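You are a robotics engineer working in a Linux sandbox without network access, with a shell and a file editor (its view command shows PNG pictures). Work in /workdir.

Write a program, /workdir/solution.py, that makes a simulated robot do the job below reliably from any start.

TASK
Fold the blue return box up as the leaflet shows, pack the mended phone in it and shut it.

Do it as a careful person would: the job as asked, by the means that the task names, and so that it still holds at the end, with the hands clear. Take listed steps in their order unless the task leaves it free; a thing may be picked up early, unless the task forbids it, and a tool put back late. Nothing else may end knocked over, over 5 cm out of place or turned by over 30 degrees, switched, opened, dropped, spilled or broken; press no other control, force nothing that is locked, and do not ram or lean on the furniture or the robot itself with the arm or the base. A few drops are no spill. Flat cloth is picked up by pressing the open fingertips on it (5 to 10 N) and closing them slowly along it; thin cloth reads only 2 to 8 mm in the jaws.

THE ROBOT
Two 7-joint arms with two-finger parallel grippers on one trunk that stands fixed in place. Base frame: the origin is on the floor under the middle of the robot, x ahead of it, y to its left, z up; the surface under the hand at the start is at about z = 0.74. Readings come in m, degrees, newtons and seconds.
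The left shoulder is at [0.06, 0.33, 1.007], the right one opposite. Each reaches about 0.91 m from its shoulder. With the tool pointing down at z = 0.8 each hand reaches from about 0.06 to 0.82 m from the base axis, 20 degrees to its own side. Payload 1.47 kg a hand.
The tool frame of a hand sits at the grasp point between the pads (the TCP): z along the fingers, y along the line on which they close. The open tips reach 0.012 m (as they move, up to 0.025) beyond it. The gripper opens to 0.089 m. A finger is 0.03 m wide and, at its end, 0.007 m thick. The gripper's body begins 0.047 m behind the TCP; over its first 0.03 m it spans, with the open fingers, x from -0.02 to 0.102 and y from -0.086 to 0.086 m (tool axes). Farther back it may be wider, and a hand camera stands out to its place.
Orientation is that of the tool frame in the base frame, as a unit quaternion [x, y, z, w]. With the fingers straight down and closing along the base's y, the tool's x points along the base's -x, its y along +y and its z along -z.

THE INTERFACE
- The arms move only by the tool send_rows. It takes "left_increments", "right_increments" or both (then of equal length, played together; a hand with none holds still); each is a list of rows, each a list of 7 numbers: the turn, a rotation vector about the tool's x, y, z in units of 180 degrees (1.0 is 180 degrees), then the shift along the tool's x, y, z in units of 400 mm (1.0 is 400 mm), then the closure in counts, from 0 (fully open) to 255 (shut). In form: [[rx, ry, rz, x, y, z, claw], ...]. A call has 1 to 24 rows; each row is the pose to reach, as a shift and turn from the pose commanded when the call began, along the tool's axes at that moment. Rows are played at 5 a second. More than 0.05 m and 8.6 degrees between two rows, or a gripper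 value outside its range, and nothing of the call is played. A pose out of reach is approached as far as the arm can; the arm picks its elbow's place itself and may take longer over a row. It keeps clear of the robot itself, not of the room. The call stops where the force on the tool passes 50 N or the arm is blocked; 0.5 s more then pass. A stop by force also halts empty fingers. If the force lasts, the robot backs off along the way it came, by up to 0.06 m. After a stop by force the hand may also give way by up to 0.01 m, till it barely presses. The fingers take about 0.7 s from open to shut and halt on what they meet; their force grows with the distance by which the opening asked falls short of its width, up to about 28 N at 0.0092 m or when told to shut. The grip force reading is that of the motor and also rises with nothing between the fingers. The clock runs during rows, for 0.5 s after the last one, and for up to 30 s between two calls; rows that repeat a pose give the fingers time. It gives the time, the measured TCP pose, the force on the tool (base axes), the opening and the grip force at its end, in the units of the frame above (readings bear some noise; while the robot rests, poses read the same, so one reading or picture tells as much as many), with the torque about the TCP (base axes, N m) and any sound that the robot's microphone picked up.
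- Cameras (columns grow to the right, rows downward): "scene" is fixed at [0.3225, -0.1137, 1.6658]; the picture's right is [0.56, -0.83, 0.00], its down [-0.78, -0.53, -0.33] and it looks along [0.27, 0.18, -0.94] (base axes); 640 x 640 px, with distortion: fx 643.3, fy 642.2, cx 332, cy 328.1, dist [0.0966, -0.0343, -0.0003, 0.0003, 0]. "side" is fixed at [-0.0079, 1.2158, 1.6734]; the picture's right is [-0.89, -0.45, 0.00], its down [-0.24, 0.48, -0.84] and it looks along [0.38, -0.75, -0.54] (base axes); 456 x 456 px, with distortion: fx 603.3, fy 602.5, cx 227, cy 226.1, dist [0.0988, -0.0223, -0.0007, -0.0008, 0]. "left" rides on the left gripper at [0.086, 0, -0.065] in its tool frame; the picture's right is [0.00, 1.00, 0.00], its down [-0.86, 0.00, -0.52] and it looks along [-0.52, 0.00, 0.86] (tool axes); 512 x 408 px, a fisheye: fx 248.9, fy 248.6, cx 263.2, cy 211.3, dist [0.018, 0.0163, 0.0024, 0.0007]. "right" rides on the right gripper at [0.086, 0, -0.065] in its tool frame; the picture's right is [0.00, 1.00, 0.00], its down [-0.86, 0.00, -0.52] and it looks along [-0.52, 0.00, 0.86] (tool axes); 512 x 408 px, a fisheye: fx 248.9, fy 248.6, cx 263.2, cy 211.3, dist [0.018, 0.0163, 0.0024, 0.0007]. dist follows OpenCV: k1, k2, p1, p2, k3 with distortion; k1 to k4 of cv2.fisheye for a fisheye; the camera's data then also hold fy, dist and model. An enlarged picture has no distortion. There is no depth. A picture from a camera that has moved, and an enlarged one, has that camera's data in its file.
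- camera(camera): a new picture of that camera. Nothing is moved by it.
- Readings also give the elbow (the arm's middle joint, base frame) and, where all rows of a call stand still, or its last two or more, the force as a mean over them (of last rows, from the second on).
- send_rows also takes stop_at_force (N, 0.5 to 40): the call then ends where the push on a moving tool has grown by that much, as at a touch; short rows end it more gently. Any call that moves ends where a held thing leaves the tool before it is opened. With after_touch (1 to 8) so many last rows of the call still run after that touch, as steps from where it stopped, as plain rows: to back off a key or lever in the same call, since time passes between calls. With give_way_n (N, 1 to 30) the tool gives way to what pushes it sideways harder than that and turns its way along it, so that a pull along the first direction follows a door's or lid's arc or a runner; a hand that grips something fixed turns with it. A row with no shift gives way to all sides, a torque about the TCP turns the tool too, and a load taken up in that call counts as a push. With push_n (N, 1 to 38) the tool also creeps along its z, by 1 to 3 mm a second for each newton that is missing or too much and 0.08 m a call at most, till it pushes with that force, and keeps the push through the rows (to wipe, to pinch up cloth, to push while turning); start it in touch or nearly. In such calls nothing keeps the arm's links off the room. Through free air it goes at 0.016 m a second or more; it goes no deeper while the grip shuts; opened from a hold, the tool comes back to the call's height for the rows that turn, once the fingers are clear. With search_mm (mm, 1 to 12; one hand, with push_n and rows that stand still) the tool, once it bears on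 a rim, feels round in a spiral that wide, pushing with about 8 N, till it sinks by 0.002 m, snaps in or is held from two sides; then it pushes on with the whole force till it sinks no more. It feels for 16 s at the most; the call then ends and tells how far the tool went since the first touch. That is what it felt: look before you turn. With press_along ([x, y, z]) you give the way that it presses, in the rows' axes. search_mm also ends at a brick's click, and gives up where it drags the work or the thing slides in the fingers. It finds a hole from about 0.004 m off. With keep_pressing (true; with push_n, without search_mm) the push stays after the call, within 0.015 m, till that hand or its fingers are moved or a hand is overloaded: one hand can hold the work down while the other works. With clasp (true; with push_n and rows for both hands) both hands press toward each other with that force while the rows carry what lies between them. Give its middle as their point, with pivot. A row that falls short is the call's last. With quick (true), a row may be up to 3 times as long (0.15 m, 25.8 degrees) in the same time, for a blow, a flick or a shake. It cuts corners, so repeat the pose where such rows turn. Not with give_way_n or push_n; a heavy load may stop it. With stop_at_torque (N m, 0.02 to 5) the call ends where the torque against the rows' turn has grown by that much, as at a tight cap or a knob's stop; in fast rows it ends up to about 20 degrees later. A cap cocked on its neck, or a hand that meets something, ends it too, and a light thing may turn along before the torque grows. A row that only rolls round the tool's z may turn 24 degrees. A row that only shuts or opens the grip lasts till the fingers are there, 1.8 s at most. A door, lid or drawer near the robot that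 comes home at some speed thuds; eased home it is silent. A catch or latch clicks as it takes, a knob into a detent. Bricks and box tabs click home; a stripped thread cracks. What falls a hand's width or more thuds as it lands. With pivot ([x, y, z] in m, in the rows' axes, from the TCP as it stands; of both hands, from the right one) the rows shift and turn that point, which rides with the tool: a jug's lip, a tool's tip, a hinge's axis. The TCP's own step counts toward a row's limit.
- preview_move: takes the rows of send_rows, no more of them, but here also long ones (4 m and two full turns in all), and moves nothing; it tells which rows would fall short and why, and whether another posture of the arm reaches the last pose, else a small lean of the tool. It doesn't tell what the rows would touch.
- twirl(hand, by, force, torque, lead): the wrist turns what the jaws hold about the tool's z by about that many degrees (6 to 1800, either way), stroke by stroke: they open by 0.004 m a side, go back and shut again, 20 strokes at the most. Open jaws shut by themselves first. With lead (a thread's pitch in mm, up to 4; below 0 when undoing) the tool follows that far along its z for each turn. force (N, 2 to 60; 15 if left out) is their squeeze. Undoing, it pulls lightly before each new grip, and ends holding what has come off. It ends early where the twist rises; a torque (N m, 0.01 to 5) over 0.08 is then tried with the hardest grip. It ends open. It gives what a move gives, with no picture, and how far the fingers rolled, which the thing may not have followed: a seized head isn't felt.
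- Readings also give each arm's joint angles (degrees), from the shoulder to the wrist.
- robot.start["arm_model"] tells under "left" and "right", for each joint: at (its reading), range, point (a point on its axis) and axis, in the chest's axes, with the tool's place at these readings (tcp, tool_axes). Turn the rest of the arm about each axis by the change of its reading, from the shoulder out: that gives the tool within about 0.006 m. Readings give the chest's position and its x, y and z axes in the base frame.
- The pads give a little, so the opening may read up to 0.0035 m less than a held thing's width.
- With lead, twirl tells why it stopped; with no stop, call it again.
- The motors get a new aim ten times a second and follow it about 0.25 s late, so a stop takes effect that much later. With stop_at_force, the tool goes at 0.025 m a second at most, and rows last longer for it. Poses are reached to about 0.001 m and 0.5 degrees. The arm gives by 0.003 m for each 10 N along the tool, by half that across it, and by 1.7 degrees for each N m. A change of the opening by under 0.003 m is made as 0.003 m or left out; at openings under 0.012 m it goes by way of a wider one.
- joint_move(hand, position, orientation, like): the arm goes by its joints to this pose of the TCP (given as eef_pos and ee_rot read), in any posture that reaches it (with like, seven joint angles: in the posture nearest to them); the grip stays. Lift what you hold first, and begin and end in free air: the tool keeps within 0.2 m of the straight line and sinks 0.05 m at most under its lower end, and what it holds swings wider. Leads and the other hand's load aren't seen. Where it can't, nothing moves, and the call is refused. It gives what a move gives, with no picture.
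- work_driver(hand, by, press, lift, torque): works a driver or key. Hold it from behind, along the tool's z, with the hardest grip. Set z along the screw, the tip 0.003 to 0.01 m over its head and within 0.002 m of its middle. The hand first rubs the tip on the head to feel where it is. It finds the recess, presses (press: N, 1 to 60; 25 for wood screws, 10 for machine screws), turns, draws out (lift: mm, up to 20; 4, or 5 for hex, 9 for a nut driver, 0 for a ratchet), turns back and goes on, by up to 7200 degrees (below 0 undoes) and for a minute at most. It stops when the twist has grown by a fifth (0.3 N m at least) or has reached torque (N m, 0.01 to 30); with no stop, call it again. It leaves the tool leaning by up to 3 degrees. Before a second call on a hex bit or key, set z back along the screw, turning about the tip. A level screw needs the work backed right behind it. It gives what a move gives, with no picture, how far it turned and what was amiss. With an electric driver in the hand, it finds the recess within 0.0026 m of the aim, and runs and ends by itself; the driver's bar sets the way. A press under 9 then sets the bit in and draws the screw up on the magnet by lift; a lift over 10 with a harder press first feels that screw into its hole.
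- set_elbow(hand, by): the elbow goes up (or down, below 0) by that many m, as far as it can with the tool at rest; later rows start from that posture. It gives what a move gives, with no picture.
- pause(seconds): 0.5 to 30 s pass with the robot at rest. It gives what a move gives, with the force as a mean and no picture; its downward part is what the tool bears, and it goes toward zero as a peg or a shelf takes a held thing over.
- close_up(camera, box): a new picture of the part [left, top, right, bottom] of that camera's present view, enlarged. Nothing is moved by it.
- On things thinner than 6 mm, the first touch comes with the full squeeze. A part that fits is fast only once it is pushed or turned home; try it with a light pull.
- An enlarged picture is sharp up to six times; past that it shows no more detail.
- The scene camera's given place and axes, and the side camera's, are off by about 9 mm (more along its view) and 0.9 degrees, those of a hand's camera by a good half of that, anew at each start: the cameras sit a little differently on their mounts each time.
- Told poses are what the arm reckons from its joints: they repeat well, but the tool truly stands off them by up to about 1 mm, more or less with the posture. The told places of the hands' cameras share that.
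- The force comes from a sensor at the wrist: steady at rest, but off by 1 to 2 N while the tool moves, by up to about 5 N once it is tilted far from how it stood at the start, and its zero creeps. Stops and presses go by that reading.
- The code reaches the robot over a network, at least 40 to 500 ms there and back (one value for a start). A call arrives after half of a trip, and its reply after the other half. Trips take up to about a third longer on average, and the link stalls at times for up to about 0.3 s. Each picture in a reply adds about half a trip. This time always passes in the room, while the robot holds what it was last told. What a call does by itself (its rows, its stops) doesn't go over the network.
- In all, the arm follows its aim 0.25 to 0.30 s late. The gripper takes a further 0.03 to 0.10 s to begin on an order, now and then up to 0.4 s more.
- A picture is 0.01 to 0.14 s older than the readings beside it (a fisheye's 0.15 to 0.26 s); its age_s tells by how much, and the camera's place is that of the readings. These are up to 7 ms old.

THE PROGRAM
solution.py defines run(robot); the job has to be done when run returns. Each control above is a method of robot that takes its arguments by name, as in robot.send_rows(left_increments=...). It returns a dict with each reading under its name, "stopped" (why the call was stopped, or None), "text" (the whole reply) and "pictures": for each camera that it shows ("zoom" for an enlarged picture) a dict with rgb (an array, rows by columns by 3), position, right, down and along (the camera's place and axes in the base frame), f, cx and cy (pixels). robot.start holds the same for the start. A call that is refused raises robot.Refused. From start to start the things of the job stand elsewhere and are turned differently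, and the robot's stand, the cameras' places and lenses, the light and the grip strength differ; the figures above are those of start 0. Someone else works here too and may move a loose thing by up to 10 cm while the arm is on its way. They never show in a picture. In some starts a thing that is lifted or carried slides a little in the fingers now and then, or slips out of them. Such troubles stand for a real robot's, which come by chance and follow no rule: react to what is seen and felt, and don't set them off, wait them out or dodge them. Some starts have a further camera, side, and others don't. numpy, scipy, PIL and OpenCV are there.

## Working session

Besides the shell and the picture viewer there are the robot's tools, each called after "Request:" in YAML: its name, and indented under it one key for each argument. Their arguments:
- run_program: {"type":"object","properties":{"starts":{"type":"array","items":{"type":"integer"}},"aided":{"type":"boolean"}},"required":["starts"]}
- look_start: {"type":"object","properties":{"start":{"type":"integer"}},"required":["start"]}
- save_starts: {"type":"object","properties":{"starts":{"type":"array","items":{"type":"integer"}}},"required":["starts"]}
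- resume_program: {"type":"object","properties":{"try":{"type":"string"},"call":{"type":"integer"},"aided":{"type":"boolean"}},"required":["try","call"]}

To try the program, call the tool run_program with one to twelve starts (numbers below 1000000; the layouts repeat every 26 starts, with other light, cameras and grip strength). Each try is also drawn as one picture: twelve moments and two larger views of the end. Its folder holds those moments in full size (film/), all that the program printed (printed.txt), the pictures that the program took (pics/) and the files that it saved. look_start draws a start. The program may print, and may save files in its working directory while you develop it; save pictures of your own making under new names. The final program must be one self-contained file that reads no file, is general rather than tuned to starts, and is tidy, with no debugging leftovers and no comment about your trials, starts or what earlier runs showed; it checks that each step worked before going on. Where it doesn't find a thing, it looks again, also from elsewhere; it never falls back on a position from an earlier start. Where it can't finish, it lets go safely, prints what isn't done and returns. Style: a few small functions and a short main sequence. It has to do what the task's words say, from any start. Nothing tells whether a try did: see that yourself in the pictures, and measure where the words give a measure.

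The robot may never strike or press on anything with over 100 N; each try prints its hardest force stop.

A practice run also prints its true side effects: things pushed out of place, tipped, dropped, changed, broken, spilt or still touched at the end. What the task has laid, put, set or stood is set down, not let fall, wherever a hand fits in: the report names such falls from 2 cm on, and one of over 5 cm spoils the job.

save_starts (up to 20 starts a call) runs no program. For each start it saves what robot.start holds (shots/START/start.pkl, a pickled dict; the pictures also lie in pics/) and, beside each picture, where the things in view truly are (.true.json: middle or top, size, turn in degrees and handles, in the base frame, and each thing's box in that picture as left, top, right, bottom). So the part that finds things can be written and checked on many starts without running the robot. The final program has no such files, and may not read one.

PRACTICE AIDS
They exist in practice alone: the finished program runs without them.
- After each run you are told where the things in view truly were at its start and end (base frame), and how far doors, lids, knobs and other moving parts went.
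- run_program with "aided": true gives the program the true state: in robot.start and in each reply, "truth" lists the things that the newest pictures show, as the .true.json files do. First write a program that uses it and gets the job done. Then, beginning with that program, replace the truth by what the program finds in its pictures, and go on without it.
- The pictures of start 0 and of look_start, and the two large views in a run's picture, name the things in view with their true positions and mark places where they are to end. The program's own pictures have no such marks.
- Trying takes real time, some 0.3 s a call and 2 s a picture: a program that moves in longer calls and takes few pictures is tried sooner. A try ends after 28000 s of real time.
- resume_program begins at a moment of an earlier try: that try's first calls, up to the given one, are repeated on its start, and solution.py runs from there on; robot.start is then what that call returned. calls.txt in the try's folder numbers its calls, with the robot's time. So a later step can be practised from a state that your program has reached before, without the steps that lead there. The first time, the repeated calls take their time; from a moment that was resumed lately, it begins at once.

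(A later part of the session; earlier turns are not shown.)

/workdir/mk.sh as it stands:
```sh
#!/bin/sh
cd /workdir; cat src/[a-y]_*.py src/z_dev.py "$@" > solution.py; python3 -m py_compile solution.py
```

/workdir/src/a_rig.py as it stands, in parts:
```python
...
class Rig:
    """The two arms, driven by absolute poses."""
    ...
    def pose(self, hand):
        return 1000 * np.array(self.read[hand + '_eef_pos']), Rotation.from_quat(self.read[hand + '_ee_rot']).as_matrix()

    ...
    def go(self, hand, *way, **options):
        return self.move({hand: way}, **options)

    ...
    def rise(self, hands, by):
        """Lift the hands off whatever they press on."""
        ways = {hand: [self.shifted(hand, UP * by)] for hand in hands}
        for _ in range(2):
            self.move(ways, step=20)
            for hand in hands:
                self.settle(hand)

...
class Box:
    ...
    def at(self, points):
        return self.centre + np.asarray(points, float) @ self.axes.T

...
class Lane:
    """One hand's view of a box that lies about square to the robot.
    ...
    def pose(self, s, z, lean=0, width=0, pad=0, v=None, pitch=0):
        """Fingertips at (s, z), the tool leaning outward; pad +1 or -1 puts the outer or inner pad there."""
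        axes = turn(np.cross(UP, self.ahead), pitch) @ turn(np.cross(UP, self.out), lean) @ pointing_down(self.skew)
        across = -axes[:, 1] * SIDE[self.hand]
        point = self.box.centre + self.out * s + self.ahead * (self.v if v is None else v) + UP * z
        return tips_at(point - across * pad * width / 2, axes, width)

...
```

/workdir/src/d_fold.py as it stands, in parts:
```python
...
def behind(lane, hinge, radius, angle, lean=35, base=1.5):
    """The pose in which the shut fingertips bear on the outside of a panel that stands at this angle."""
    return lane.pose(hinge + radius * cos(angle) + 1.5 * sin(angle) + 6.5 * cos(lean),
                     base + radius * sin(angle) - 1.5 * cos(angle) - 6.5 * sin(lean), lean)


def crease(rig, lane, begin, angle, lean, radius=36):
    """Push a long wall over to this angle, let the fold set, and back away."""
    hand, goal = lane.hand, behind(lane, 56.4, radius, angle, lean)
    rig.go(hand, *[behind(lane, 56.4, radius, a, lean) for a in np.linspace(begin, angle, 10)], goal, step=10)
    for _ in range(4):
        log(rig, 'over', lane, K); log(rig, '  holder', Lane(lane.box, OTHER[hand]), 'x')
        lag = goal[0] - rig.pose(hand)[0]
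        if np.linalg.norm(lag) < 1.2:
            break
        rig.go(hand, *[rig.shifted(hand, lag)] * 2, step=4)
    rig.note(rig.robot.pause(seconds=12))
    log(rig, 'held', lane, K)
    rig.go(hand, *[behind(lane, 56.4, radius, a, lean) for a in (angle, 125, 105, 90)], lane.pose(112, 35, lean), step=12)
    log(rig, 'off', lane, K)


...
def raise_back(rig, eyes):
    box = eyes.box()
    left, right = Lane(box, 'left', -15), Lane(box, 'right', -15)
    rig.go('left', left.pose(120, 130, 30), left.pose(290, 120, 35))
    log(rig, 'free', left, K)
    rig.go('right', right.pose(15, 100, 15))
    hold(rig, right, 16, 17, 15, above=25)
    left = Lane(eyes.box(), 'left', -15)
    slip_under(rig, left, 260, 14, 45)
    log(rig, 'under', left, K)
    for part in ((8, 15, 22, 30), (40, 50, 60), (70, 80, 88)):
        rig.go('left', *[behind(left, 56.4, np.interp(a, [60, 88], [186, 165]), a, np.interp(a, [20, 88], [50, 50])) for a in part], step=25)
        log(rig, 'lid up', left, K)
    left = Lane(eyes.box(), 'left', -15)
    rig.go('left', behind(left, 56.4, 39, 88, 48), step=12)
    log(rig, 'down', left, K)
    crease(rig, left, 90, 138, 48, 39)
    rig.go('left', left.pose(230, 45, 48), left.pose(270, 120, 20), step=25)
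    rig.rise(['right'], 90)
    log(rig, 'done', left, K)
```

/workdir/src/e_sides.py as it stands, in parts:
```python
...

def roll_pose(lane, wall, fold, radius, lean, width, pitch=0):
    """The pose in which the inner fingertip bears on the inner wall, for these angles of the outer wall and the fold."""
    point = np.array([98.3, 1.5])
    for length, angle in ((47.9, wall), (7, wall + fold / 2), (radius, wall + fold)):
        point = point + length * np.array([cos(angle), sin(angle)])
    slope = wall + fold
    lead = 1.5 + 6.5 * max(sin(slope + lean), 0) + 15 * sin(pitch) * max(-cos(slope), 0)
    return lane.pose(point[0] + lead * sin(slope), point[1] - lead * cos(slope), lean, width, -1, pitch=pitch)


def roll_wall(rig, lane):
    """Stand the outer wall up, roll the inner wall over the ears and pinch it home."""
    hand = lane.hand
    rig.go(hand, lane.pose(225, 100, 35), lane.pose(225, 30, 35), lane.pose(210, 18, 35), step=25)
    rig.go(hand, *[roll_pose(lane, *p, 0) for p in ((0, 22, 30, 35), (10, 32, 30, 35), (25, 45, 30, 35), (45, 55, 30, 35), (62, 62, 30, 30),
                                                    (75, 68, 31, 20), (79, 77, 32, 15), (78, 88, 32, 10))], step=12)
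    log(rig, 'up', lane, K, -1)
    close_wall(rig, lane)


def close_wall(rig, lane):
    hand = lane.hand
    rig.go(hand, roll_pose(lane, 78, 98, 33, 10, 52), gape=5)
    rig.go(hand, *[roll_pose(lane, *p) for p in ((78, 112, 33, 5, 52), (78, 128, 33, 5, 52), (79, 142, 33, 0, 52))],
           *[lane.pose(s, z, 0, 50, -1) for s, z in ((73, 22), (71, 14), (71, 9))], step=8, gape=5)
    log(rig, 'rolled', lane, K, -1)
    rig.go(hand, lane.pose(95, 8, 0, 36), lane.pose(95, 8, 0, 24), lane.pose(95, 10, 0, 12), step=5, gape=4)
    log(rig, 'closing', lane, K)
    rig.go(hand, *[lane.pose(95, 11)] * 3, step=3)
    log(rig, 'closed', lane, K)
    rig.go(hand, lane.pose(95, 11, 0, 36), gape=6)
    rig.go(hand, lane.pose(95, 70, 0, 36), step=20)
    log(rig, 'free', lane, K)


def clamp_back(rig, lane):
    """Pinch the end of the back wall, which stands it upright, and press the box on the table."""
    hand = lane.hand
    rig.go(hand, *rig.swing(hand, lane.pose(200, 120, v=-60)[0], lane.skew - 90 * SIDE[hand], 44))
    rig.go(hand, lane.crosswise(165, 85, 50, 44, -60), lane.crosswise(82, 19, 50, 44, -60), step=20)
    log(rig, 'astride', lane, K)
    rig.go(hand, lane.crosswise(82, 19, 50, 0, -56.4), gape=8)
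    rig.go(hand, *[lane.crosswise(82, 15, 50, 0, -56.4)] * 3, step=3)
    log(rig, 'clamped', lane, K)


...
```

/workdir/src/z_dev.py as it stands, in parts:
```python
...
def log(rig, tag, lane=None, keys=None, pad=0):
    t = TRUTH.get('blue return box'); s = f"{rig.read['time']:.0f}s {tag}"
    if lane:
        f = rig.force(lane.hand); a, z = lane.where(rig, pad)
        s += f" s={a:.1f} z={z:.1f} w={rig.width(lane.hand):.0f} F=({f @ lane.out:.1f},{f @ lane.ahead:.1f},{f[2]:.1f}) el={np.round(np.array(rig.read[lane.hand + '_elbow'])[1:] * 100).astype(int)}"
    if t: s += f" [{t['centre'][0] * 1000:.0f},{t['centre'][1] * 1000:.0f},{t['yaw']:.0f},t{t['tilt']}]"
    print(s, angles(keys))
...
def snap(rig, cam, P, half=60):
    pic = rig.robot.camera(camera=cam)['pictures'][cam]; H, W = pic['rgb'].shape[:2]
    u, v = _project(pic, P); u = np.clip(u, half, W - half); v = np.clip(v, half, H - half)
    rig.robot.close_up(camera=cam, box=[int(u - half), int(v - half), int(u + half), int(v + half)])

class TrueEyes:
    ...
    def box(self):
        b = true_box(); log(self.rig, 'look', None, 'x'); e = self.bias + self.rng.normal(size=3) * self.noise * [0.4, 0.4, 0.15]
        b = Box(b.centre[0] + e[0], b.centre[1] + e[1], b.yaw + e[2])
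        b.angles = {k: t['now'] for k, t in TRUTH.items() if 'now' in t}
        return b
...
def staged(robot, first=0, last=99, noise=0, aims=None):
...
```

```bash
cd /workdir; head -62 runs/058_start9/printed.txt | cut -c1-150
```

```text
0s look [540,83,2,t0] 
== 0 done 8s 
18s phone 50.5 s=0.3 z=17.0 w=50 F=(0.2,0.1,-1.2) el=[-26 123] [540,83,2,t0] 
23s set down s=0.4 z=3.4 w=50 F=(0.3,-0.3,0.2) el=[-31 127] [540,83,2,t0] 
== 1 done 27s 
27s look [540,83,2,t0] 
32s stroke 0 [-60.9 -89.7   0. ] F=10.5 8.1 [540,83,2,t0] 
36s look [496,11,3,t0] 
== 2 done 36s 
36s look [496,11,3,t0] 
41s hold s=82.8 z=3.0 w=0 F=(-0.1,-2.0,19.0) el=[ 33 127] [496,11,3,t0] fw=0 lfe=0
46s table -1.0 s=112.9 z=0.9 w=46 F=(0.8,-3.5,6.2) el=[-27 126] [496,11,3,t0] fw=0 lfe=0
47s table 0.6 s=112.6 z=1.1 w=46 F=(-0.4,-2.3,2.9) el=[-27 126] [496,11,3,t0] fw=0 lfe=0
49s edge 101.5 s=103.7 z=1.1 w=46 F=(2.2,1.0,2.5) el=[-26 126] [496,11,3,t0] fw=0 lfe=0
50s edge 98.4 s=103.6 z=1.0 w=47 F=(7.0,-0.9,4.0) el=[-26 126] [496,11,3,t0] fw=0 lfe=0
55s lifted s=57.0 z=112.7 w=47 F=(9.0,-3.1,7.3) el=[-30 129] [496,27,3,t42] fw=6 lfe=0
61s rest s=122.3 z=6.0 w=0 F=(0.1,-1.8,1.6) el=[-31 127] [496,13,3,t10] fw=1 lfe=0
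71s hold s=-6.2 z=5.5 w=0 F=(0.8,1.2,13.3) el=[ 36 122] [495,17,3,t1] fw=28 lfe=0
73s look [495,17,3,t0] 
76s over s=33.4 z=22.4 w=0 F=(8.4,-6.3,10.7) el=[-28 126] [495,17,3,t0] fw=140 lfe=-10
76s   holder s=-12.0 z=3.9 w=0 F=(1.1,1.2,19.7) el=[ 37 122] [495,17,3,t0] 
77s over s=31.5 z=20.2 w=0 F=(9.6,-8.3,17.5) el=[-28 126] [495,17,3,t0] fw=145 lfe=-23
77s   holder s=-12.0 z=3.9 w=0 F=(1.3,1.2,19.5) el=[ 37 122] [495,17,3,t0] 
78s over s=30.4 z=18.9 w=0 F=(9.6,-8.1,19.5) el=[-28 126] [495,17,3,t0] fw=148 lfe=-32
78s   holder s=-11.9 z=3.9 w=0 F=(1.4,1.2,19.5) el=[ 37 122] [495,17,3,t0] 
79s over s=29.7 z=17.8 w=0 F=(7.5,-7.1,20.1) el=[-28 126] [495,17,3,t0] fw=150 lfe=-43
79s   holder s=-11.9 z=3.8 w=0 F=(1.6,1.2,19.3) el=[ 37 122] [495,17,3,t0] 
93s held s=29.5 z=17.7 w=0 F=(4.5,-5.4,20.7) el=[-28 126] [495,17,3,t0] fw=150 lfe=-44
96s off s=111.9 z=35.3 w=0 F=(0.4,-1.9,1.8) el=[-31 128] [495,17,3,t0] fw=90 lfe=-23
== 3 done 100s fw=90 lfe=-23
100s look [493,18,3,t1] 
103s free s=289.4 z=118.6 w=0 F=(1.0,0.2,0.7) el=[ 35 130] [493,18,3,t1] fw=90 bw=13 l=-0
111s hold s=15.4 z=3.2 w=0 F=(0.2,-2.4,20.0) el=[-25 125] [493,18,3,t0] fw=88 bw=13 l=-0
111s look [493,18,3,t0] 
114s rest s=277.8 z=5.8 w=0 F=(1.4,0.1,1.1) el=[ 48 124] [493,18,3,t0] fw=88 bw=13 l=-0
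116s under s=245.6 z=5.3 w=0 F=(1.4,0.2,1.1) el=[ 47 124] [493,18,3,t0] fw=88 bw=13 l=-0
118s lid up s=222.0 z=87.3 w=0 F=(2.1,-0.4,0.6) el=[ 43 128] [493,18,3,t0] fw=88 bw=28 l=6
120s lid up s=154.8 z=156.2 w=0 F=(3.0,-0.2,0.7) el=[ 32 130] [493,18,3,t0] fw=88 bw=52 l=11
122s lid up s=67.2 z=159.7 w=0 F=(2.7,0.3,1.2) el=[ 33 130] [493,18,3,t0] fw=88 bw=81 l=10
122s look [493,18,3,t0] 
125s down s=65.2 z=34.3 w=0 F=(5.2,-0.5,4.3) el=[ 42 124] [493,18,3,t0] fw=88 bw=85 l=1
  STOP stopped in row 11 (right hand): the force on the tool passed its limit at 50 N (the readings are fro
128s over s=41.1 z=27.8 w=0 F=(2.4,0.7,0.8) el=[ 42 122] [496,-3,3,t0] fw=88 bw=89 l=-1
128s   holder s=15.2 z=4.2 w=0 F=(-0.4,-0.8,1.4) el=[-25 125] [496,-3,3,t0] 
129s over s=33.4 z=24.6 w=0 F=(3.7,0.2,0.6) el=[ 42 122] [496,-14,3,t0] fw=88 bw=85 l=-0
129s   holder s=16.6 z=4.0 w=0 F=(0.6,-1.5,3.1) el=[-26 125] [496,-14,3,t0] 
142s held s=33.6 z=24.6 w=0 F=(3.5,0.3,0.4) el=[ 42 122] [496,-14,3,t0] fw=88 bw=84 l=-0
145s off s=112.7 z=36.0 w=0 F=(1.4,0.2,1.3) el=[ 43 125] [496,-14,3,t0] fw=88 bw=54 l=0
150s done s=270.1 z=121.0 w=0 F=(0.6,0.1,0.5) el=[ 29 130] [496,-13,3,t0] fw=88 bw=54 l=0
== 4 done 150s fw=88 bw=54 l=0
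150s look [496,-13,3,t0] 
155s pinched 2.7 [495,-14,3,t0] fw=90 bw=53 lfe=-23 lbe=0 low=0 lwt=-0 liw=-0 rfe=-23 rbe=0 row=0 rwt=0
158s swivelled [500,66,90,t0] fw=89 bw=51 lfe=-23 lbe=0 low=0 lwt=-0 liw=-0 rfe=-23 rbe=0 row=0 rwt=0 riw=0
158s look [500,66,90,t0] 
164s astride s=92.5 z=18.5 w=47 F=(20.2,-10.9,5.1) el=[ 38 127] [513,47,92,t1] fw=92 bw=9 lfe=-23 lbe=0 low=0 lwt=-0 liw=-0 rfe=-23 rbe=0 row=1 rwt=0 
  STOP stopped in row 3 (left hand): the held thing left the tool; the commanded pose is now the measured o
170s clamped s=82.3 z=14.8 w=0 F=(1.2,-0.4,3.2) el=[ 39 126] [500,66,90,t0] fw=89 bw=18 lfe=-23 lbe=0 low=0 lwt=-0 liw=-0 rfe=-23 rbe=1 row=1 rwt=0 ri
174s look [499,67,90,t6] 
184s ear s=68.2 z=17.7 w=0 F=(1.0,-1.6,1.8) el=[-33 122] [462,61,73,t2] fw=89 bw=19 lfe=-18 lbe=0 low=0 lwt=-0 liw=-0 rfe=-23 rbe=1 row=1 rwt=0 riw=0
193s off s=157.6 z=66.0 w=0 F=(0.8,-1.8,2.1) el=[-35 126] [461,60,72,t0] fw=89 bw=19 lfe=-18 lbe=0 low=0 lwt=-0 liw=-0 rfe=-23 rbe=1 row=1 rwt=0 riw=0
200s ear s=68.7 z=17.7 w=0 F=(1.3,-1.6,3.6) el=[-32 124] [460,71,76,t0] fw=87 bw=20 lfe=-18 lbe=0 low=0 lwt=-0 liw=-0 rfe=-23 rbe=1 row=0 rwt=0 riw=0
209s off s=159.2 z=65.7 w=0 F=(0.8,-1.8,2.1) el=[-34 128] [461,71,77,t0] fw=86 bw=20 lfe=-18 lbe=0 low=0 lwt=-0 liw=-0 rfe=-23 rbe=1 row=0 rwt=0 riw=0
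```

View /workdir/runs/058_start9/film.png

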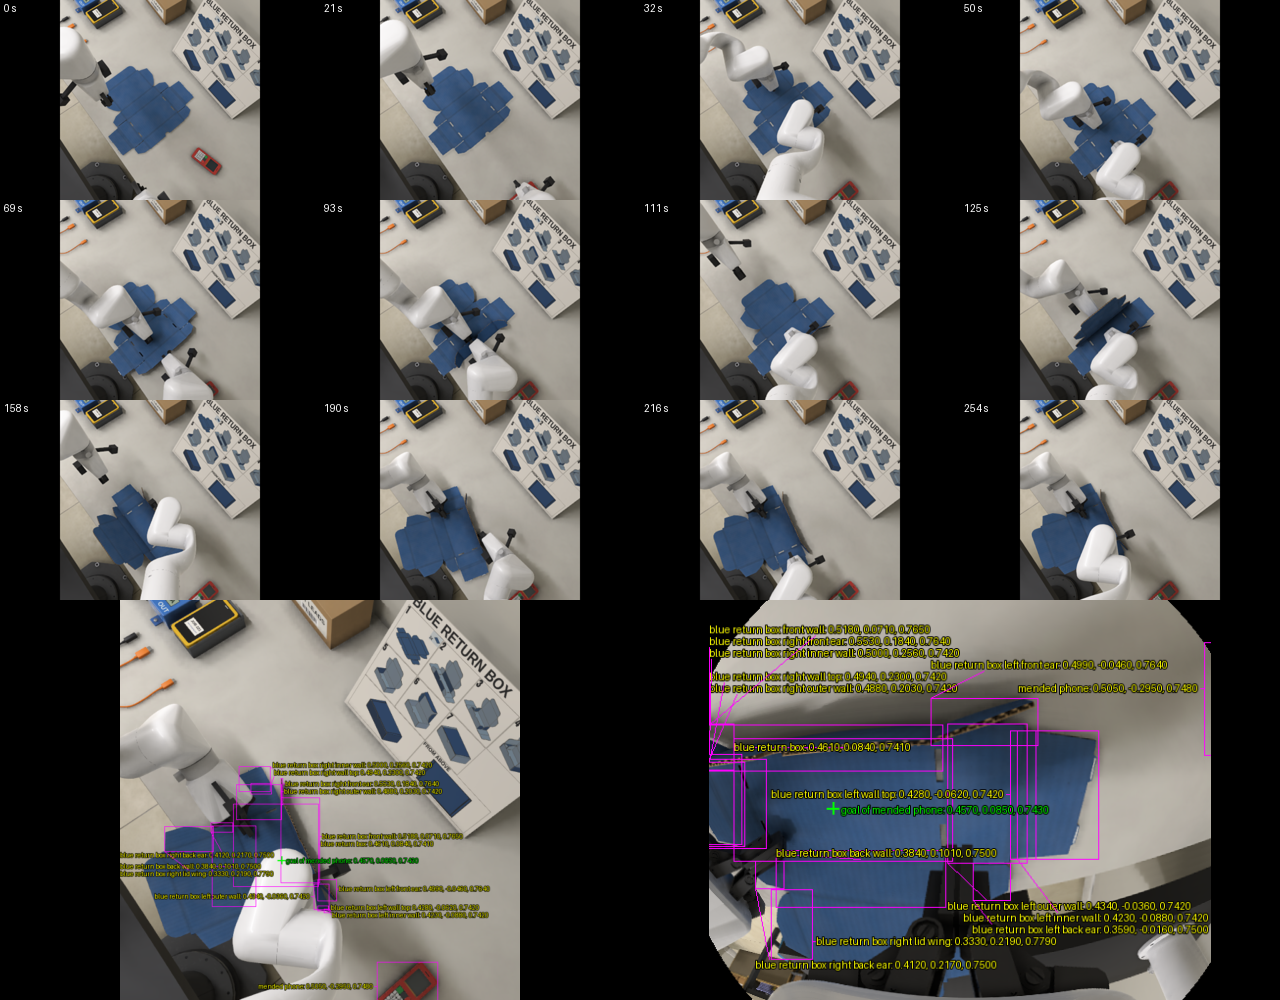

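```bash
cd /workdir; awk '$2>108 && $2<132' runs/058_start9/calls.txt | tr '\n' ';'
cat > dev/x3.py <<'E'
def run(robot):
    global K
    rig = Rig(robot); K = 'fw bw l tf lbe'; eyes = TrueEyes(rig)
    left = Lane(eyes.box(), 'left', -15); right = Lane(left.box, 'right', -15)
    for a in np.linspace(90, 138, 10):
        stop = rig.go('left', behind(left, 56.4, 39, a, 48), step=10)
        log(rig, f'over {a:.0f}', left, K); log(rig, '   holder', right, 'x')
        if stop: print(rig.read['text']); break
    snap(rig, 'side', left.box.at((0, 0, 60)), 70)
E
./mk.sh dev/x3.py
```

```text
50 108.2 s send_rows;51 110.7 s send_rows;52 113.4 s send_rows;53 114.5 s send_rows;54 116.2 s send_rows;55 117.8 s send_rows;56 119.7 s send_rows;57 122.2 s send_rows;58 125.1 s send_rows;59 127.8 s send_rows;60 129.3 s send_rows;
```

Request:
resume_program:
  try: "058_start9"
  call: 58
  aided: true

```text
start 9: the program ran to its end; ended at 135 s after 12 calls; force stops 0; side effects: return box is still touched; return box back is still touched; return box front is still touched; return box lid is still touched; picture: runs/059_start9/film.png
truly, at the start (base frame, m): blue return box middle [0.54, 0.083, 0.741], turned 2.0 degrees; mended phone middle [0.6, -0.204, 0.748], turned -167.0 degrees; blue return box inside top [0.54, 0.087, 0.743], turned 2.0 degrees; blue return box left back ear middle [0.418, 0.157, 0.741], turned to 0.0 degrees (shut 90.0, open 0.0); blue return box left lid wing middle [0.429, 0.24, 0.741], turned to 0.0 degrees (shut 90.0, open 0.0); blue return box left front ear middle [0.424, -0.001, 0.741], turned to -0.0 degrees (shut 90.0, open 0.0); blue return box left outer wall middle [0.418, 0.078, 0.741], turned to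 0.0 degrees (shut 90.0, open 0.0); blue return box left wall top middle [0.39, 0.077, 0.741], turned to 0.0 degrees (shut 90.0, open 0.0); blue return box back wall middle [0.537, 0.164, 0.741], turned to -0.0 degrees (shut 90.0, open 0.0); blue return box lid middle [0.534, 0.242, 0.741], turned to -0.0 degrees (shut 90.0, open 0.0); blue return box left inner wall middle [0.363, 0.076, 0.741], turned to 0.0 degrees (shut 90.0, open 0.0); blue return box tuck flap middle [0.531, 0.318, 0.741], turned to -0.0 degrees (shut 90.0, open 0.0); blue return box front wall middle [0.543, 0.003, 0.741], turned to 0.0 degrees (shut 90.0, open 0.0); blue return box right lid wing middle [0.638, 0.248, 0.741], turned to 0.0 degrees (shut 90.0, open 0.0); blue return box right back ear middle [0.656, 0.167, 0.741], turned to 0.0 degrees (shut 90.0, open 0.0); blue return box right outer wall middle [0.662, 0.088, 0.741], turned to 0.0 degrees (shut 90.0, open 0.0)
truly, at the end (base frame, m): blue return box middle [0.494, 0.016, 0.741], turned 3.0 degrees; mended phone middle [0.505, -0.295, 0.748], turned -90.0 degrees; blue return box inside top [0.494, 0.02, 0.743], turned 3.0 degrees; blue return box back wall middle [0.492, 0.059, 0.761], turned to 125.4 degrees (shut 90.0, open 0.0); blue return box front wall middle [0.497, -0.041, 0.765], turned to 87.8 degrees (shut 90.0, open 0.0); blue return box lid middle [0.493, 0.032, 0.834], turned to -21.6 degrees (shut 90.0, open 0.0); blue return box left back ear middle [0.373, 0.054, 0.76], turned to 0.0 degrees (shut 90.0, open 0.0); blue return box left lid wing middle [0.389, 0.026, 0.836], turned to 0.4 degrees (shut 90.0, open 0.0); blue return box left front ear middle [0.38, -0.056, 0.764], turned to -23.3 degrees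 (shut 90.0, open 0.0); blue return box left outer wall middle [0.372, 0.01, 0.742], turned to 0.6 degrees (shut 90.0, open 0.0); blue return box right lid wing middle [0.598, 0.037, 0.836], turned to 0.2 degrees (shut 90.0, open 0.0); blue return box tuck flap middle [0.495, 0.014, 0.907], turned to -0.3 degrees (shut 90.0, open 0.0); blue return box right back ear middle [0.611, 0.066, 0.76], turned to 0.2 degrees (shut 90.0, open 0.0); blue return box left wall top middle [0.345, 0.009, 0.742], turned to -0.0 degrees (shut 90.0, open 0.0); blue return box right front ear middle [0.615, -0.045, 0.764], turned to -23.3 degrees (shut 90.0, open 0.0); blue return box right outer wall middle [0.617, 0.022, 0.742], turned to 0.3 degrees (shut 90.0, open 0.0)
truly, parts that move: blue return box left back ear turns from 90 (shut) to 0 (open) degrees: 0 at the start, 0 to 0.3 on the way, 0 at the end; blue return box left lid wing turns from 90 (shut) to 0 (open) degrees: 0 at the start, 0 to 0.4 on the way, 0.4 at the end; blue return box left front ear turns from 90 (shut) to 0 (open) degrees: -0 at the start, -44.5 to 0.1 on the way, -23.3 at the end; blue return box left outer wall turns from 90 (shut) to 0 (open) degrees: 0 at the start, 0 to 1.5 on the way, 0.6 at the end; blue return box left wall top turns from 90 (shut) to 0 (open) degrees: 0 at the start, 0 to 0 on the way, -0 at the end; blue return box back wall turns from 90 (shut) to 0 (open) degrees: -0 at the start, -0.1 to 125.4 on the way, 125.4 at the end; blue return box lid turns from 90 (shut) to 0 (open) degrees: -0 at the start, -21.6 to 11.2 on the way, -21.6 at the end; blue return box left inner wall turns from 90 (shut) to 0 (open) degrees: 0 at the start, 0 to 0 on the way, -0 at the end
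125s look [493,18,3,t0] 
126s over 90 s=63.3 z=34.5 w=0 F=(5.9,-0.2,1.4) el=[ 42 124] [493,18,3,t0] fw=88 bw=87 l=1 tf=1 lbe=0
126s    holder s=15.4 z=3.0 w=0 F=(0.2,-2.3,19.2) el=[-25 125] [493,18,3,t0] 
127s over 95 s=60.3 z=34.7 w=0 F=(6.2,1.1,0.9) el=[ 42 124] [493,18,3,t0] fw=88 bw=91 l=1 tf=1 lbe=0
127s    holder s=15.5 z=3.0 w=0 F=(0.5,-2.5,19.9) el=[-25 125] [493,18,3,t0] 
128s over 101 s=56.1 z=34.3 w=0 F=(6.1,0.6,2.8) el=[ 42 123] [493,18,3,t0] fw=88 bw=98 l=1 tf=1 lbe=0
128s    holder s=15.5 z=3.0 w=0 F=(0.1,-2.6,19.7) el=[-25 125] [493,18,3,t0] 
129s over 106 s=52.9 z=33.7 w=0 F=(5.9,0.6,2.1) el=[ 42 123] [493,18,3,t0] fw=88 bw=103 l=1 tf=1 lbe=0
129s    holder s=15.5 z=3.0 w=0 F=(0.5,-2.3,19.9) el=[-25 125] [493,18,3,t0] 
130s over 111 s=48.6 z=33.0 w=0 F=(6.0,0.6,2.3) el=[ 42 123] [493,18,3,t0] fw=88 bw=109 l=1 tf=1 lbe=0
130s    holder s=15.5 z=3.0 w=0 F=(0.3,-2.9,20.0) el=[-25 125] [493,18,3,t0] 
130s over 117 s=46.1 z=32.1 w=0 F=(7.1,-0.2,3.7) el=[ 42 123] [493,18,3,t0] fw=88 bw=113 l=-2 tf=1 lbe=0
130s    holder s=15.6 z=3.0 w=0 F=(0.3,-2.3,19.7) el=[-25 125] [493,18,3,t0] 
131s over 122 s=43.7 z=30.7 w=0 F=(9.2,-1.3,7.0) el=[ 42 123] [493,18,3,t0] fw=88 bw=117 l=-7 tf=-0 lbe=0
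131s    holder s=15.6 z=3.0 w=0 F=(0.5,-2.2,19.4) el=[-25 125] [493,18,3,t0] 
132s over 127 s=41.0 z=29.8 w=0 F=(12.1,-2.7,10.7) el=[ 42 123] [494,18,3,t0] fw=88 bw=120 l=-12 tf=-0 lbe=0
132s    holder s=15.9 z=3.0 w=0 F=(1.1,-2.2,19.6) el=[-25 125] [494,18,3,t0] 
133s over 133 s=39.1 z=28.9 w=0 F=(13.9,-3.8,14.5) el=[ 42 122] [494,17,3,t0] fw=88 bw=124 l=-18 tf=-0 lbe=0
133s    holder s=16.2 z=3.0 w=0 F=(1.4,-2.3,19.7) el=[-25 125] [494,17,3,t0] 
134s over 138 s=37.6 z=28.2 w=0 F=(15.7,-4.3,19.2) el=[ 42 122] [494,16,3,t0] fw=88 bw=125 l=-21 tf=-0 lbe=0
134s    holder s=16.7 z=3.1 w=0 F=(2.0,-2.1,19.1) el=[-25 125] [494,16,3,t0]
```

```bash
cd /workdir; python3 - <<'E'
s=open('src/d_fold.py').read()
s=s.replace("behind(left, 56.4, 39, 88, 48)","behind(left, 56.4, 49, 88, 48)").replace("crease(rig, left, 90, 138, 48, 39)","crease(rig, left, 90, 138, 48, 49)")
s=s.replace("behind(lane, 56.4, radius, a, lean) for a in np.linspace(begin, angle, 10)], goal, step=10)","behind(lane, 56.4, radius, a, lean) for a in np.linspace(begin, angle, 20)], goal, step=10)")
open('src/d_fold.py','w').write(s)
E
cat > dev/x3.py <<'E'
def run(robot):
    global K
    rig = Rig(robot); K = 'fw bw l tf lbe'; eyes = TrueEyes(rig)
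    left = Lane(eyes.box(), 'left', -15)
    rig.go('left', behind(left, 56.4, 49, 88, 48), step=12)
    crease(rig, left, 90, 138, 48, 49)
    rig.go('left', left.pose(230, 45, 48), left.pose(270, 120, 20), step=25)
    rig.rise(['right'], 90)
    robot.start = rig.read
    staged(robot, 5)
E
./mk.sh dev/x3.py
```

```text
(no output)
```

Request:
resume_program:
  try: "058_start9"
  call: 57
  aided: true

```text
start 9: the program ran to its end; ended at 252 s after 46 calls; force stops 0; side effects: return box back is still touched; return box right dust is still touched; return box right back ear is still touched; return box left side is still touched; return box left roll is still touched; return box left inner is still touched; picture: runs/060_start9/film.png
truly, at the start (base frame, m): blue return box middle [0.54, 0.083, 0.741], turned 2.0 degrees; mended phone middle [0.6, -0.204, 0.748], turned -167.0 degrees; blue return box inside top [0.54, 0.087, 0.743], turned 2.0 degrees; blue return box left back ear middle [0.418, 0.157, 0.741], turned to 0.0 degrees (shut 90.0, open 0.0); blue return box left lid wing middle [0.429, 0.24, 0.741], turned to 0.0 degrees (shut 90.0, open 0.0); blue return box left front ear middle [0.424, -0.001, 0.741], turned to -0.0 degrees (shut 90.0, open 0.0); blue return box left outer wall middle [0.418, 0.078, 0.741], turned to 0.0 degrees (shut 90.0, open 0.0); blue return box left wall top middle [0.39, 0.077, 0.741], turned to 0.0 degrees (shut 90.0, open 0.0); blue return box back wall middle [0.537, 0.164, 0.741], turned to -0.0 degrees (shut 90.0, open 0.0); blue return box lid middle [0.534, 0.242, 0.741], turned to -0.0 degrees (shut 90.0, open 0.0); blue return box left inner wall middle [0.363, 0.076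, 0.741], turned to 0.0 degrees (shut 90.0, open 0.0); blue return box tuck flap middle [0.531, 0.318, 0.741], turned to -0.0 degrees (shut 90.0, open 0.0); blue return box front wall middle [0.543, 0.003, 0.741], turned to 0.0 degrees (shut 90.0, open 0.0); blue return box right lid wing middle [0.638, 0.248, 0.741], turned to 0.0 degrees (shut 90.0, open 0.0); blue return box right back ear middle [0.656, 0.167, 0.741], turned to 0.0 degrees (shut 90.0, open 0.0); blue return box right outer wall middle [0.662, 0.088, 0.741], turned to 0.0 degrees (shut 90.0, open 0.0)
truly, at the end (base frame, m): blue return box middle [0.49, 0.047, 0.763], turned 89.0 degrees; mended phone middle [0.505, -0.295, 0.748], turned -90.0 degrees; blue return box inside top [0.486, 0.047, 0.765], turned 89.0 degrees; blue return box left inner wall middle [0.485, -0.032, 0.817], turned to 125.9 degrees (shut 90.0, open 0.0); blue return box right back ear middle [0.436, 0.169, 0.766], turned to 0.1 degrees (shut 90.0, open 0.0); blue return box left wall top middle [0.484, -0.05, 0.828], turned to 1.9 degrees (shut 90.0, open 0.0); blue return box left outer wall middle [0.486, -0.051, 0.801], turned to 82.4 degrees (shut 90.0, open 0.0); blue return box left front ear middle [0.519, -0.045, 0.803], turned to 88.5 degrees (shut 90.0, open 0.0); blue return box left back ear middle [0.455, -0.044, 0.796], turned to 89.3 degrees (shut 90.0, open 0.0); blue return box right outer wall middle [0.492, 0.168, 0.748], turned to 2.5 degrees (shut 90.0, open 0.0); blue return box right lid wing middle [0.411, 0.165, 0.844], turned to -0.6 degrees (shut 90.0, open 0.0); blue return box right wall top middle [0.493, 0.195, 0.745], turned to 3.4 degrees (shut 90.0, open 0.0); blue return box right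 inner wall middle [0.493, 0.222, 0.745], turned to 1.7 degrees (shut 90.0, open 0.0); blue return box left lid wing middle [0.407, -0.042, 0.872], turned to 0.3 degrees (shut 90.0, open 0.0); blue return box front wall middle [0.546, 0.049, 0.791], turned to 86.3 degrees (shut 90.0, open 0.0); blue return box back wall middle [0.433, 0.051, 0.783], turned to 92.4 degrees (shut 90.0, open 0.0)
truly, parts that move: blue return box left back ear turns from 90 (shut) to 0 (open) degrees: 0 at the start, -8.8 to 144.1 on the way, 89.3 at the end; blue return box left lid wing turns from 90 (shut) to 0 (open) degrees: 0 at the start, 0 to 0.4 on the way, 0.3 at the end; blue return box left front ear turns from 90 (shut) to 0 (open) degrees: -0 at the start, -44.5 to 145.2 on the way, 88.5 at the end; blue return box left outer wall turns from 90 (shut) to 0 (open) degrees: 0 at the start, 0 to 90.6 on the way, 82.4 at the end; blue return box left wall top turns from 90 (shut) to 0 (open) degrees: 0 at the start, 0 to 32.5 on the way, 1.9 at the end; blue return box back wall turns from 90 (shut) to 0 (open) degrees: -0 at the start, -0.1 to 138.8 on the way, 92.4 at the end; blue return box lid turns from 90 (shut) to 0 (open) degrees: -0 at the start, -47.1 to 11.2 on the way, -25.5 at the end; blue return box left inner wall turns from 90 (shut) to 0 (open) degrees: 0 at the start, 0 to 135.1 on the way, 125.9 at the end
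,t0] fw=86 bw=90 lfe=85 lbe=-1 low=0 lwt=-0 liw=-0 rfe=-23 rbe=1 row=0 rwt=0 riw=0
200s ear s=70.3 z=16.9 w=0 F=(1.7,-1.5,2.2) el=[-32 124] [493,59,90,t0] fw=86 bw=90 lfe=85 lbe=144 low=0 lwt=-0 liw=-0 rfe=-23 rbe=1 row=0 rwt=0 riw=0
210s off s=160.6 z=64.5 w=0 F=(0.7,-2.1,2.2) el=[-34 127] [492,59,90,t0] fw=86 bw=90 lfe=85 lbe=83 low=0 lwt=-0 liw=-0 rfe=-23 rbe=0 row=0 rwt=0 riw=0
210s look [492,59,90,t0] 
215s table -1.0 s=209.4 z=0.9 w=45 F=(0.9,-2.4,6.1) el=[-29 126] [492,59,90,t0] fw=86 bw=90 lfe=85 lbe=83 low=0 lwt=-0 liw=-0 rfe=-23 rbe=0 row=0 rwt=0 riw=0
216s table 0.5 s=209.2 z=1.0 w=45 F=(0.3,-1.5,3.0) el=[-29 126] [492,59,90,t0] fw=86 bw=90 lfe=85 lbe=83 low=0 lwt=-0 liw=-0 rfe=-23 rbe=0 row=0 rwt=0 riw=0
218s edge 199.0 s=200.1 z=0.8 w=45 F=(2.3,-0.6,3.6) el=[-29 126] [492,59,90,t0] fw=86 bw=90 lfe=85 lbe=83 low=0 lwt=-0 liw=-0 rfe=-23 rbe=0 row=0 rwt=0 riw=0
220s edge 196.0 s=199.0 z=1.0 w=46 F=(5.5,-0.9,4.2) el=[-29 126] [492,59,90,t0] fw=86 bw=90 lfe=85 lbe=83 low=0 lwt=-0 liw=-0 rfe=-23 rbe=0 row=0 rwt=0 riw=0
221s edge 195.2 s=198.9 z=1.0 w=46 F=(6.3,-1.9,4.9) el=[-29 126] [492,59,90,t0] fw=86 bw=90 lfe=85 lbe=83 low=0 lwt=-0 liw=-0 rfe=-23 rbe=0 row=0 rwt=0 riw=0
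225s lifted s=133.7 z=71.0 w=45 F=(2.0,-1.5,1.9) el=[-33 128] [493,61,90,t0] fw=86 bw=90 lfe=85 lbe=84 low=32 lwt=18 liw=52 rfe=-23 rbe=0 row=0 rwt=0 riw=0
227s look [492,60,90,t0] 
234s up s=74.1 z=64.3 w=0 F=(0.3,-0.9,3.8) el=[-28 126] [493,60,90,t0] fw=86 bw=90 lfe=89 lbe=90 low=89 lwt=18 liw=56 rfe=-23 rbe=0 row=0 rwt=0 riw=0
239s rolled s=70.5 z=8.1 w=50 F=(-1.5,-0.4,1.3) el=[-25 124] [492,59,90,t0] fw=86 bw=90 lfe=89 lbe=89 low=89 lwt=15 liw=131 rfe=-23 rbe=0 row=0 rwt=0 riw=0
243s closing s=93.7 z=6.8 w=22 F=(-3.4,0.0,-1.3) el=[-25 124] [491,55,89,t1] fw=86 bw=90 lfe=90 lbe=90 low=91 lwt=24 liw=135 rfe=-23 rbe=-0 row=1 rwt=0 riw=0
244s closed s=95.4 z=7.3 w=19 F=(-2.0,-0.2,-0.9) el=[-25 124] [491,55,89,t1] fw=86 bw=90 lfe=90 lbe=90 low=91 lwt=32 liw=132 rfe=-23 rbe=-0 row=1 rwt=0 riw=0
248s free s=92.1 z=62.7 w=40 F=(-6.9,0.0,-11.3) el=[-26 126] [490,47,89,t10] fw=86 bw=92 lfe=88 lbe=89 low=81 lwt=10 liw=118 rfe=-23 rbe=0 row=2 rwt=4 riw=2
251s pressed s=91.5 z=44.9 w=39 F=(-3.7,-0.9,0.3) el=[-26 126] [491,49,89,t6] fw=86 bw=92 lfe=89 lbe=89 low=83 lwt=2 liw=127 rfe=-23 rbe=0 row=3 rwt=2 riw=1
TROUBLE the side wall on the right did not click home
252s END [490,46,89,t9] bw=92 fw=86 l=-26 lbe=89 lfe=88 liw=126 llw=0 low=82 lwt=2 rbe=0 rfe=-23 riw=2 rlw=-1 row=2 rwt=3 tf=-0
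```

```bash
cd /workdir; head -26 runs/060_start9/printed.txt | cut -c1-140;  awk '$2>205' runs/060_start9/calls.txt | tr '\n' ';'; grep -h -E " (lifted|up|rolled) " runs/0[2-5]*/printed.txt | grep -E "wt=" | sed -E 's/el=\[[^]]*\] //; s/\[[^]]*\]//' | cut -c1-150 | tail -32
```

```text
122s look [493,18,3,t0] 
130s over s=30.3 z=35.0 w=0 F=(12.0,-3.9,15.7) el=[ 41 123] [494,18,3,t0] fw=88 bw=129 l=-29 tf=-0 lbe=0
130s   holder s=16.0 z=3.0 w=0 F=(1.0,-2.1,19.4) el=[-25 125] [494,18,3,t0] 
131s over s=25.9 z=31.0 w=0 F=(13.3,-3.3,17.4) el=[ 41 122] [494,18,3,t0] fw=88 bw=138 l=-45 tf=-0 lbe=-5
131s   holder s=16.1 z=3.0 w=0 F=(1.2,-2.2,19.3) el=[-25 125] [494,18,3,t0] 
144s held s=24.5 z=29.8 w=0 F=(10.9,-2.3,15.1) el=[ 42 122] [494,17,3,t0] fw=88 bw=139 l=-47 tf=-0 lbe=-9
147s off s=112.6 z=34.5 w=0 F=(1.4,0.2,1.2) el=[ 44 124] [494,17,3,t0] fw=88 bw=79 l=-23 tf=-0 lbe=-1
152s look [493,17,3,t0] 
152s look [493,17,3,t0] 
157s pinched 2.7 [493,16,3,t1] fw=89 bw=78 lfe=-23 lbe=-1 low=0 lwt=-0 liw=-0 rfe=-23 rbe=-1 row=0
160s swivelled [492,65,90,t1] fw=89 bw=77 lfe=-23 lbe=-1 low=0 lwt=-0 liw=-0 rfe=-23 rbe=-1 row=0 rwt=0 riw=0
160s look [492,65,90,t1] 
167s astride s=84.4 z=19.4 w=44 F=(7.2,-2.6,6.2) el=[ 38 127] [494,61,91,t0] fw=90 bw=81 lfe=-23 lbe=-1 low=0 lwt=-0 liw=-0 rfe=-23 rbe=-1 r
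171s clamped s=83.6 z=19.2 w=3 F=(6.4,-4.7,15.1) el=[ 38 126] [492,61,91,t0] fw=90 bw=90 lfe=-23 lbe=-1 low=0 lwt=-0 liw=-0 rfe=-23 rbe=2 ro
175s look [493,61,91,t0] 
185s ear s=69.9 z=17.3 w=0 F=(1.2,-2.4,2.5) el=[-33 122] [493,60,91,t0] fw=87 bw=90 lfe=145 lbe=-1 low=0 lwt=-0 liw=-0 rfe=-23 rbe=1 row=0 r
194s off s=160.1 z=64.9 w=0 F=(1.0,-2.0,2.5) el=[-35 125] [492,59,90,t0] fw=86 bw=90 lfe=85 lbe=-1 low=0 lwt=-0 liw=-0 rfe=-23 rbe=1 row=0 r
200s ear s=70.3 z=16.9 w=0 F=(1.7,-1.5,2.2) el=[-32 124] [493,59,90,t0] fw=86 bw=90 lfe=85 lbe=144 low=0 lwt=-0 liw=-0 rfe=-23 rbe=1 row=0 r
210s off s=160.6 z=64.5 w=0 F=(0.7,-2.1,2.2) el=[-34 127] [492,59,90,t0] fw=86 bw=90 lfe=85 lbe=83 low=0 lwt=-0 liw=-0 rfe=-23 rbe=0 row=0 r
210s look [492,59,90,t0] 
215s table -1.0 s=209.4 z=0.9 w=45 F=(0.9,-2.4,6.1) el=[-29 126] [492,59,90,t0] fw=86 bw=90 lfe=85 lbe=83 low=0 lwt=-0 liw=-0 rfe=-23 rbe=0 
216s table 0.5 s=209.2 z=1.0 w=45 F=(0.3,-1.5,3.0) el=[-29 126] [492,59,90,t0] fw=86 bw=90 lfe=85 lbe=83 low=0 lwt=-0 liw=-0 rfe=-23 rbe=0 r
218s edge 199.0 s=200.1 z=0.8 w=45 F=(2.3,-0.6,3.6) el=[-29 126] [492,59,90,t0] fw=86 bw=90 lfe=85 lbe=83 low=0 lwt=-0 liw=-0 rfe=-23 rbe=0 
220s edge 196.0 s=199.0 z=1.0 w=46 F=(5.5,-0.9,4.2) el=[-29 126] [492,59,90,t0] fw=86 bw=90 lfe=85 lbe=83 low=0 lwt=-0 liw=-0 rfe=-23 rbe=0 
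221s edge 195.2 s=198.9 z=1.0 w=46 F=(6.3,-1.9,4.9) el=[-29 126] [492,59,90,t0] fw=86 bw=90 lfe=85 lbe=83 low=0 lwt=-0 liw=-0 rfe=-23 rbe=0 
225s lifted s=133.7 z=71.0 w=45 F=(2.0,-1.5,1.9) el=[-33 128] [493,61,90,t0] fw=86 bw=90 lfe=85 lbe=84 low=32 lwt=18 liw=52 rfe=-23 rbe=0 ro
83 206.2 s pause;84 209.7 s send_rows;85 212.2 s send_rows;86 213.3 s send_rows;87 215.0 s send_rows;88 216.3 s send_rows;89 218.2 s send_rows;90 219.5 s send_rows;91 220.8 s send_rows;92 224.9 s send_rows;93 227.4 s send_rows;94 229.1 s send_rows;95 233.8 s send_rows;96 236.7 s send_rows;97 239.2 s send_rows;98 243.0 s send_rows;99 244.3 s send_rows;100 246.6 s send_rows;101 248.4 s send_rows;102 250.9 s send_rows;103 251.8 s send_rows;451s rolled s=79.7 z=22.4 w=46 F=(-1.9,0.2,3.0)  fw=86 bw=83 l=-41 rfe=89 rbe=90 row=88 rwt=88 riw=70
207s lifted s=136.6 z=73.2 w=46 F=(2.1,0.1,0.6)  fw=90 bw=75 l=-30 rfe=83 rbe=83 row=25 rwt=55 riw=15
216s up s=74.7 z=65.5 w=0 F=(0.3,0.1,2.8)  fw=90 bw=75 l=-30 rfe=89 rbe=87 row=83 rwt=61 riw=13
221s rolled s=73.5 z=31.2 w=48 F=(-6.5,-2.1,14.3)  fw=90 bw=76 l=-30 rfe=89 rbe=89 row=88 rwt=47 riw=97
278s lifted s=137.2 z=72.4 w=46 F=(2.1,-1.0,0.5)  fw=90 bw=82 l=-30 lfe=86 lbe=86 low=25 lwt=58 liw=15
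286s up s=74.2 z=64.7 w=0 F=(0.2,0.0,2.3)  fw=90 bw=82 l=-26 lfe=89 lbe=89 low=86 lwt=60 liw=12
291s rolled s=80.2 z=22.8 w=45 F=(-1.6,-0.1,2.9)  fw=90 bw=82 l=-26 lfe=90 lbe=90 low=90 lwt=75 liw=83
209s lifted s=135.8 z=73.0 w=46 F=(2.3,0.3,0.7)  fw=90 bw=86 l=-39 rfe=85 rbe=-39 row=26 rwt=57 riw=13
218s up s=73.9 z=65.6 w=0 F=(0.9,0.0,2.4)  fw=90 bw=84 l=-39 rfe=89 rbe=-47 row=83 rwt=63 riw=11
223s rolled s=79.7 z=23.5 w=46 F=(-1.9,1.3,3.1)  fw=90 bw=81 l=-39 rfe=89 rbe=-46 row=88 rwt=80 riw=77
226s lifted s=136.5 z=72.6 w=46 F=(0.4,-0.5,0.4)  fw=85 bw=89 l=-13 lfe=80 lbe=40 low=0 lwt=4 liw=-2
236s up s=73.6 z=64.2 w=0 F=(-0.0,-0.3,0.4)  fw=85 bw=90 l=-13 lfe=80 lbe=40 low=0 lwt=4 liw=-2
241s rolled s=81.5 z=21.7 w=45 F=(-0.0,-0.6,0.1)  fw=85 bw=90 l=-13 lfe=80 lbe=40 low=0 lwt=4 liw=-2
314s lifted s=135.9 z=73.2 w=45 F=(0.0,0.5,0.0)  fw=87 bw=75 l=-20 rfe=-22 rbe=1 row=1 rwt=46 riw=-0
323s up s=74.0 z=64.2 w=0 F=(0.2,0.3,0.2)  fw=88 bw=74 l=-21 rfe=-22 rbe=2 row=1 rwt=38 riw=-0
329s rolled s=82.1 z=21.5 w=44 F=(-0.3,0.2,0.3)  fw=88 bw=74 l=-21 rfe=-22 rbe=2 row=1 rwt=38 riw=-0
232s lifted s=136.1 z=72.5 w=44 F=(0.9,-0.3,0.6)  fw=88 bw=90 l=-36 lfe=83 lbe=85 low=0 lwt=12 liw=-1
241s up s=73.8 z=63.2 w=0 F=(-0.0,-0.5,0.3)  fw=88 bw=90 l=-36 lfe=83 lbe=85 low=0 lwt=10 liw=-1
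246s rolled s=82.0 z=20.4 w=45 F=(-0.4,-0.5,0.2)  fw=88 bw=90 l=-36 lfe=83 lbe=85 low=0 lwt=10 liw=-1
318s lifted s=137.1 z=73.3 w=45 F=(1.7,0.0,0.5)  fw=88 bw=90 l=-25 rfe=82 rbe=87 row=26 rwt=56 riw=14
326s up s=74.1 z=64.9 w=0 F=(0.3,-0.2,2.9)  fw=88 bw=91 l=-25 rfe=90 rbe=90 row=90 rwt=54 riw=11
331s rolled s=80.7 z=22.9 w=46 F=(-1.5,1.0,3.2)  fw=88 bw=91 l=-25 rfe=89 rbe=89 row=89 rwt=98 riw=56
229s lifted s=133.9 z=71.2 w=45 F=(1.8,0.2,0.6)  fw=88 bw=89 l=-36 lfe=82 lbe=86 low=32 lwt=45 liw=22
238s up s=74.3 z=64.7 w=0 F=(0.1,-0.4,2.4)  fw=86 bw=89 l=-36 lfe=89 lbe=90 low=89 lwt=47 liw=22
243s rolled s=80.4 z=23.1 w=45 F=(-2.2,-0.1,3.6)  fw=86 bw=89 l=-35 lfe=90 lbe=89 low=88 lwt=98 liw=54
315s lifted s=131.3 z=70.4 w=45 F=(2.3,0.3,0.5)  fw=88 bw=89 l=-26 rfe=83 rbe=83 row=31 rwt=51 riw=19
324s up s=74.5 z=64.9 w=0 F=(0.5,0.6,2.7)  fw=88 bw=89 l=-26 rfe=90 rbe=90 row=90 rwt=50 riw=17
329s rolled s=81.4 z=22.7 w=46 F=(-2.5,1.6,1.9)  fw=89 bw=89 l=-26 rfe=89 rbe=89 row=89 rwt=98 riw=59
329s rolled s=70.3 z=8.2 w=50 F=(-1.2,0.9,1.3)  fw=89 bw=89 row=89 rwt=98 riw=55
227s lifted s=122.1 z=71.2 w=45 F=(0.8,-1.1,1.6)  fw=86 bw=21 lfe=-18 lbe=0 low=0 lwt=-0 liw=-0 rfe=-23 rbe=1 row=0 rwt=0 riw=0
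236s up s=74.4 z=64.5 w=0 F=(0.3,-0.7,0.8)  fw=86 bw=21 lfe=-18 lbe=0 low=0 lwt=-0 liw=-0 rfe=-23 rbe=1 row=0 rwt=0 riw=0
241s rolled s=69.8 z=9.7 w=52 F=(0.7,0.3,-0.1)  fw=86 bw=21 lfe=-18 lbe=0 low=0 lwt=-0 liw=-0 rfe=-23 rbe=1 row=0 rwt=0 riw=0
```

```bash
cd /workdir; python3 - <<'E'
s=open('src/e_sides.py').read()
a=s.index("def roll_pose"); b=s.index("def clamp_back")
s=s[:a]+'''def roll_wall(rig, lane):
    """Stand the outer wall up, roll the inner wall over the ears and pinch it home.

    The inner fingertip first bears close to the fold, so that both of its creases bend."""
    hand = lane.hand

    def tip(*points):
        return [lane.pose(s, z, lean, width, -1) for s, z, lean, width in points]

    rig.go(hand, lane.pose(225, 100, 35), lane.pose(225, 30, 35), lane.pose(210, 18, 35), step=25)
    rig.go(hand, *tip((187, 9, 35, 0), (181, 24, 35, 0), (164, 44, 35, 0), (143, 57, 35, 0)), step=12)
    log(rig, 'rising', lane, K, -1)
    rig.go(hand, *tip((122, 64, 35, 28), (101, 66, 30, 28)), step=12, gape=5)
    log(rig, 'up', lane, K, -1)
    for p in ((91, 57, 22, 28), (85, 49, 12, 28), (81, 41, 5, 28), (77, 30, 0, 28), (75, 18, 0, 28), (74, 9, 0, 28)):
        rig.go(hand, *tip(p), step=5)
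        log(rig, f'roll {p[:2]}', lane, K, -1)
    rig.go(hand, lane.pose(93, 8, 0, 22), lane.pose(95, 10, 0, 12), step=5, gape=4)
    log(rig, 'closing', lane, K)
    rig.go(hand, *[lane.pose(95, 11)] * 3, step=3)
    log(rig, 'closed', lane, K)
    rig.go(hand, lane.pose(95, 11, 0, 36), gape=6)
    rig.go(hand, lane.pose(95, 70, 0, 36), step=20)
    log(rig, 'free', lane, K)


'''+s[b:]
open('src/e_sides.py','w').write(s)
E
cat > dev/x3.py <<'E'
def run(robot):
    global K
    rig = Rig(robot); eyes = TrueEyes(rig); rig.aim['left'] = (*rig.pose('left'), 0); K = 'fw bw low lwt liw'
    lane = Lane(eyes.box(), 'right'); log(rig, 'rest', lane, K)
    roll_wall(rig, lane)
E
./mk.sh dev/x3.py
```

```text
(no output)
```

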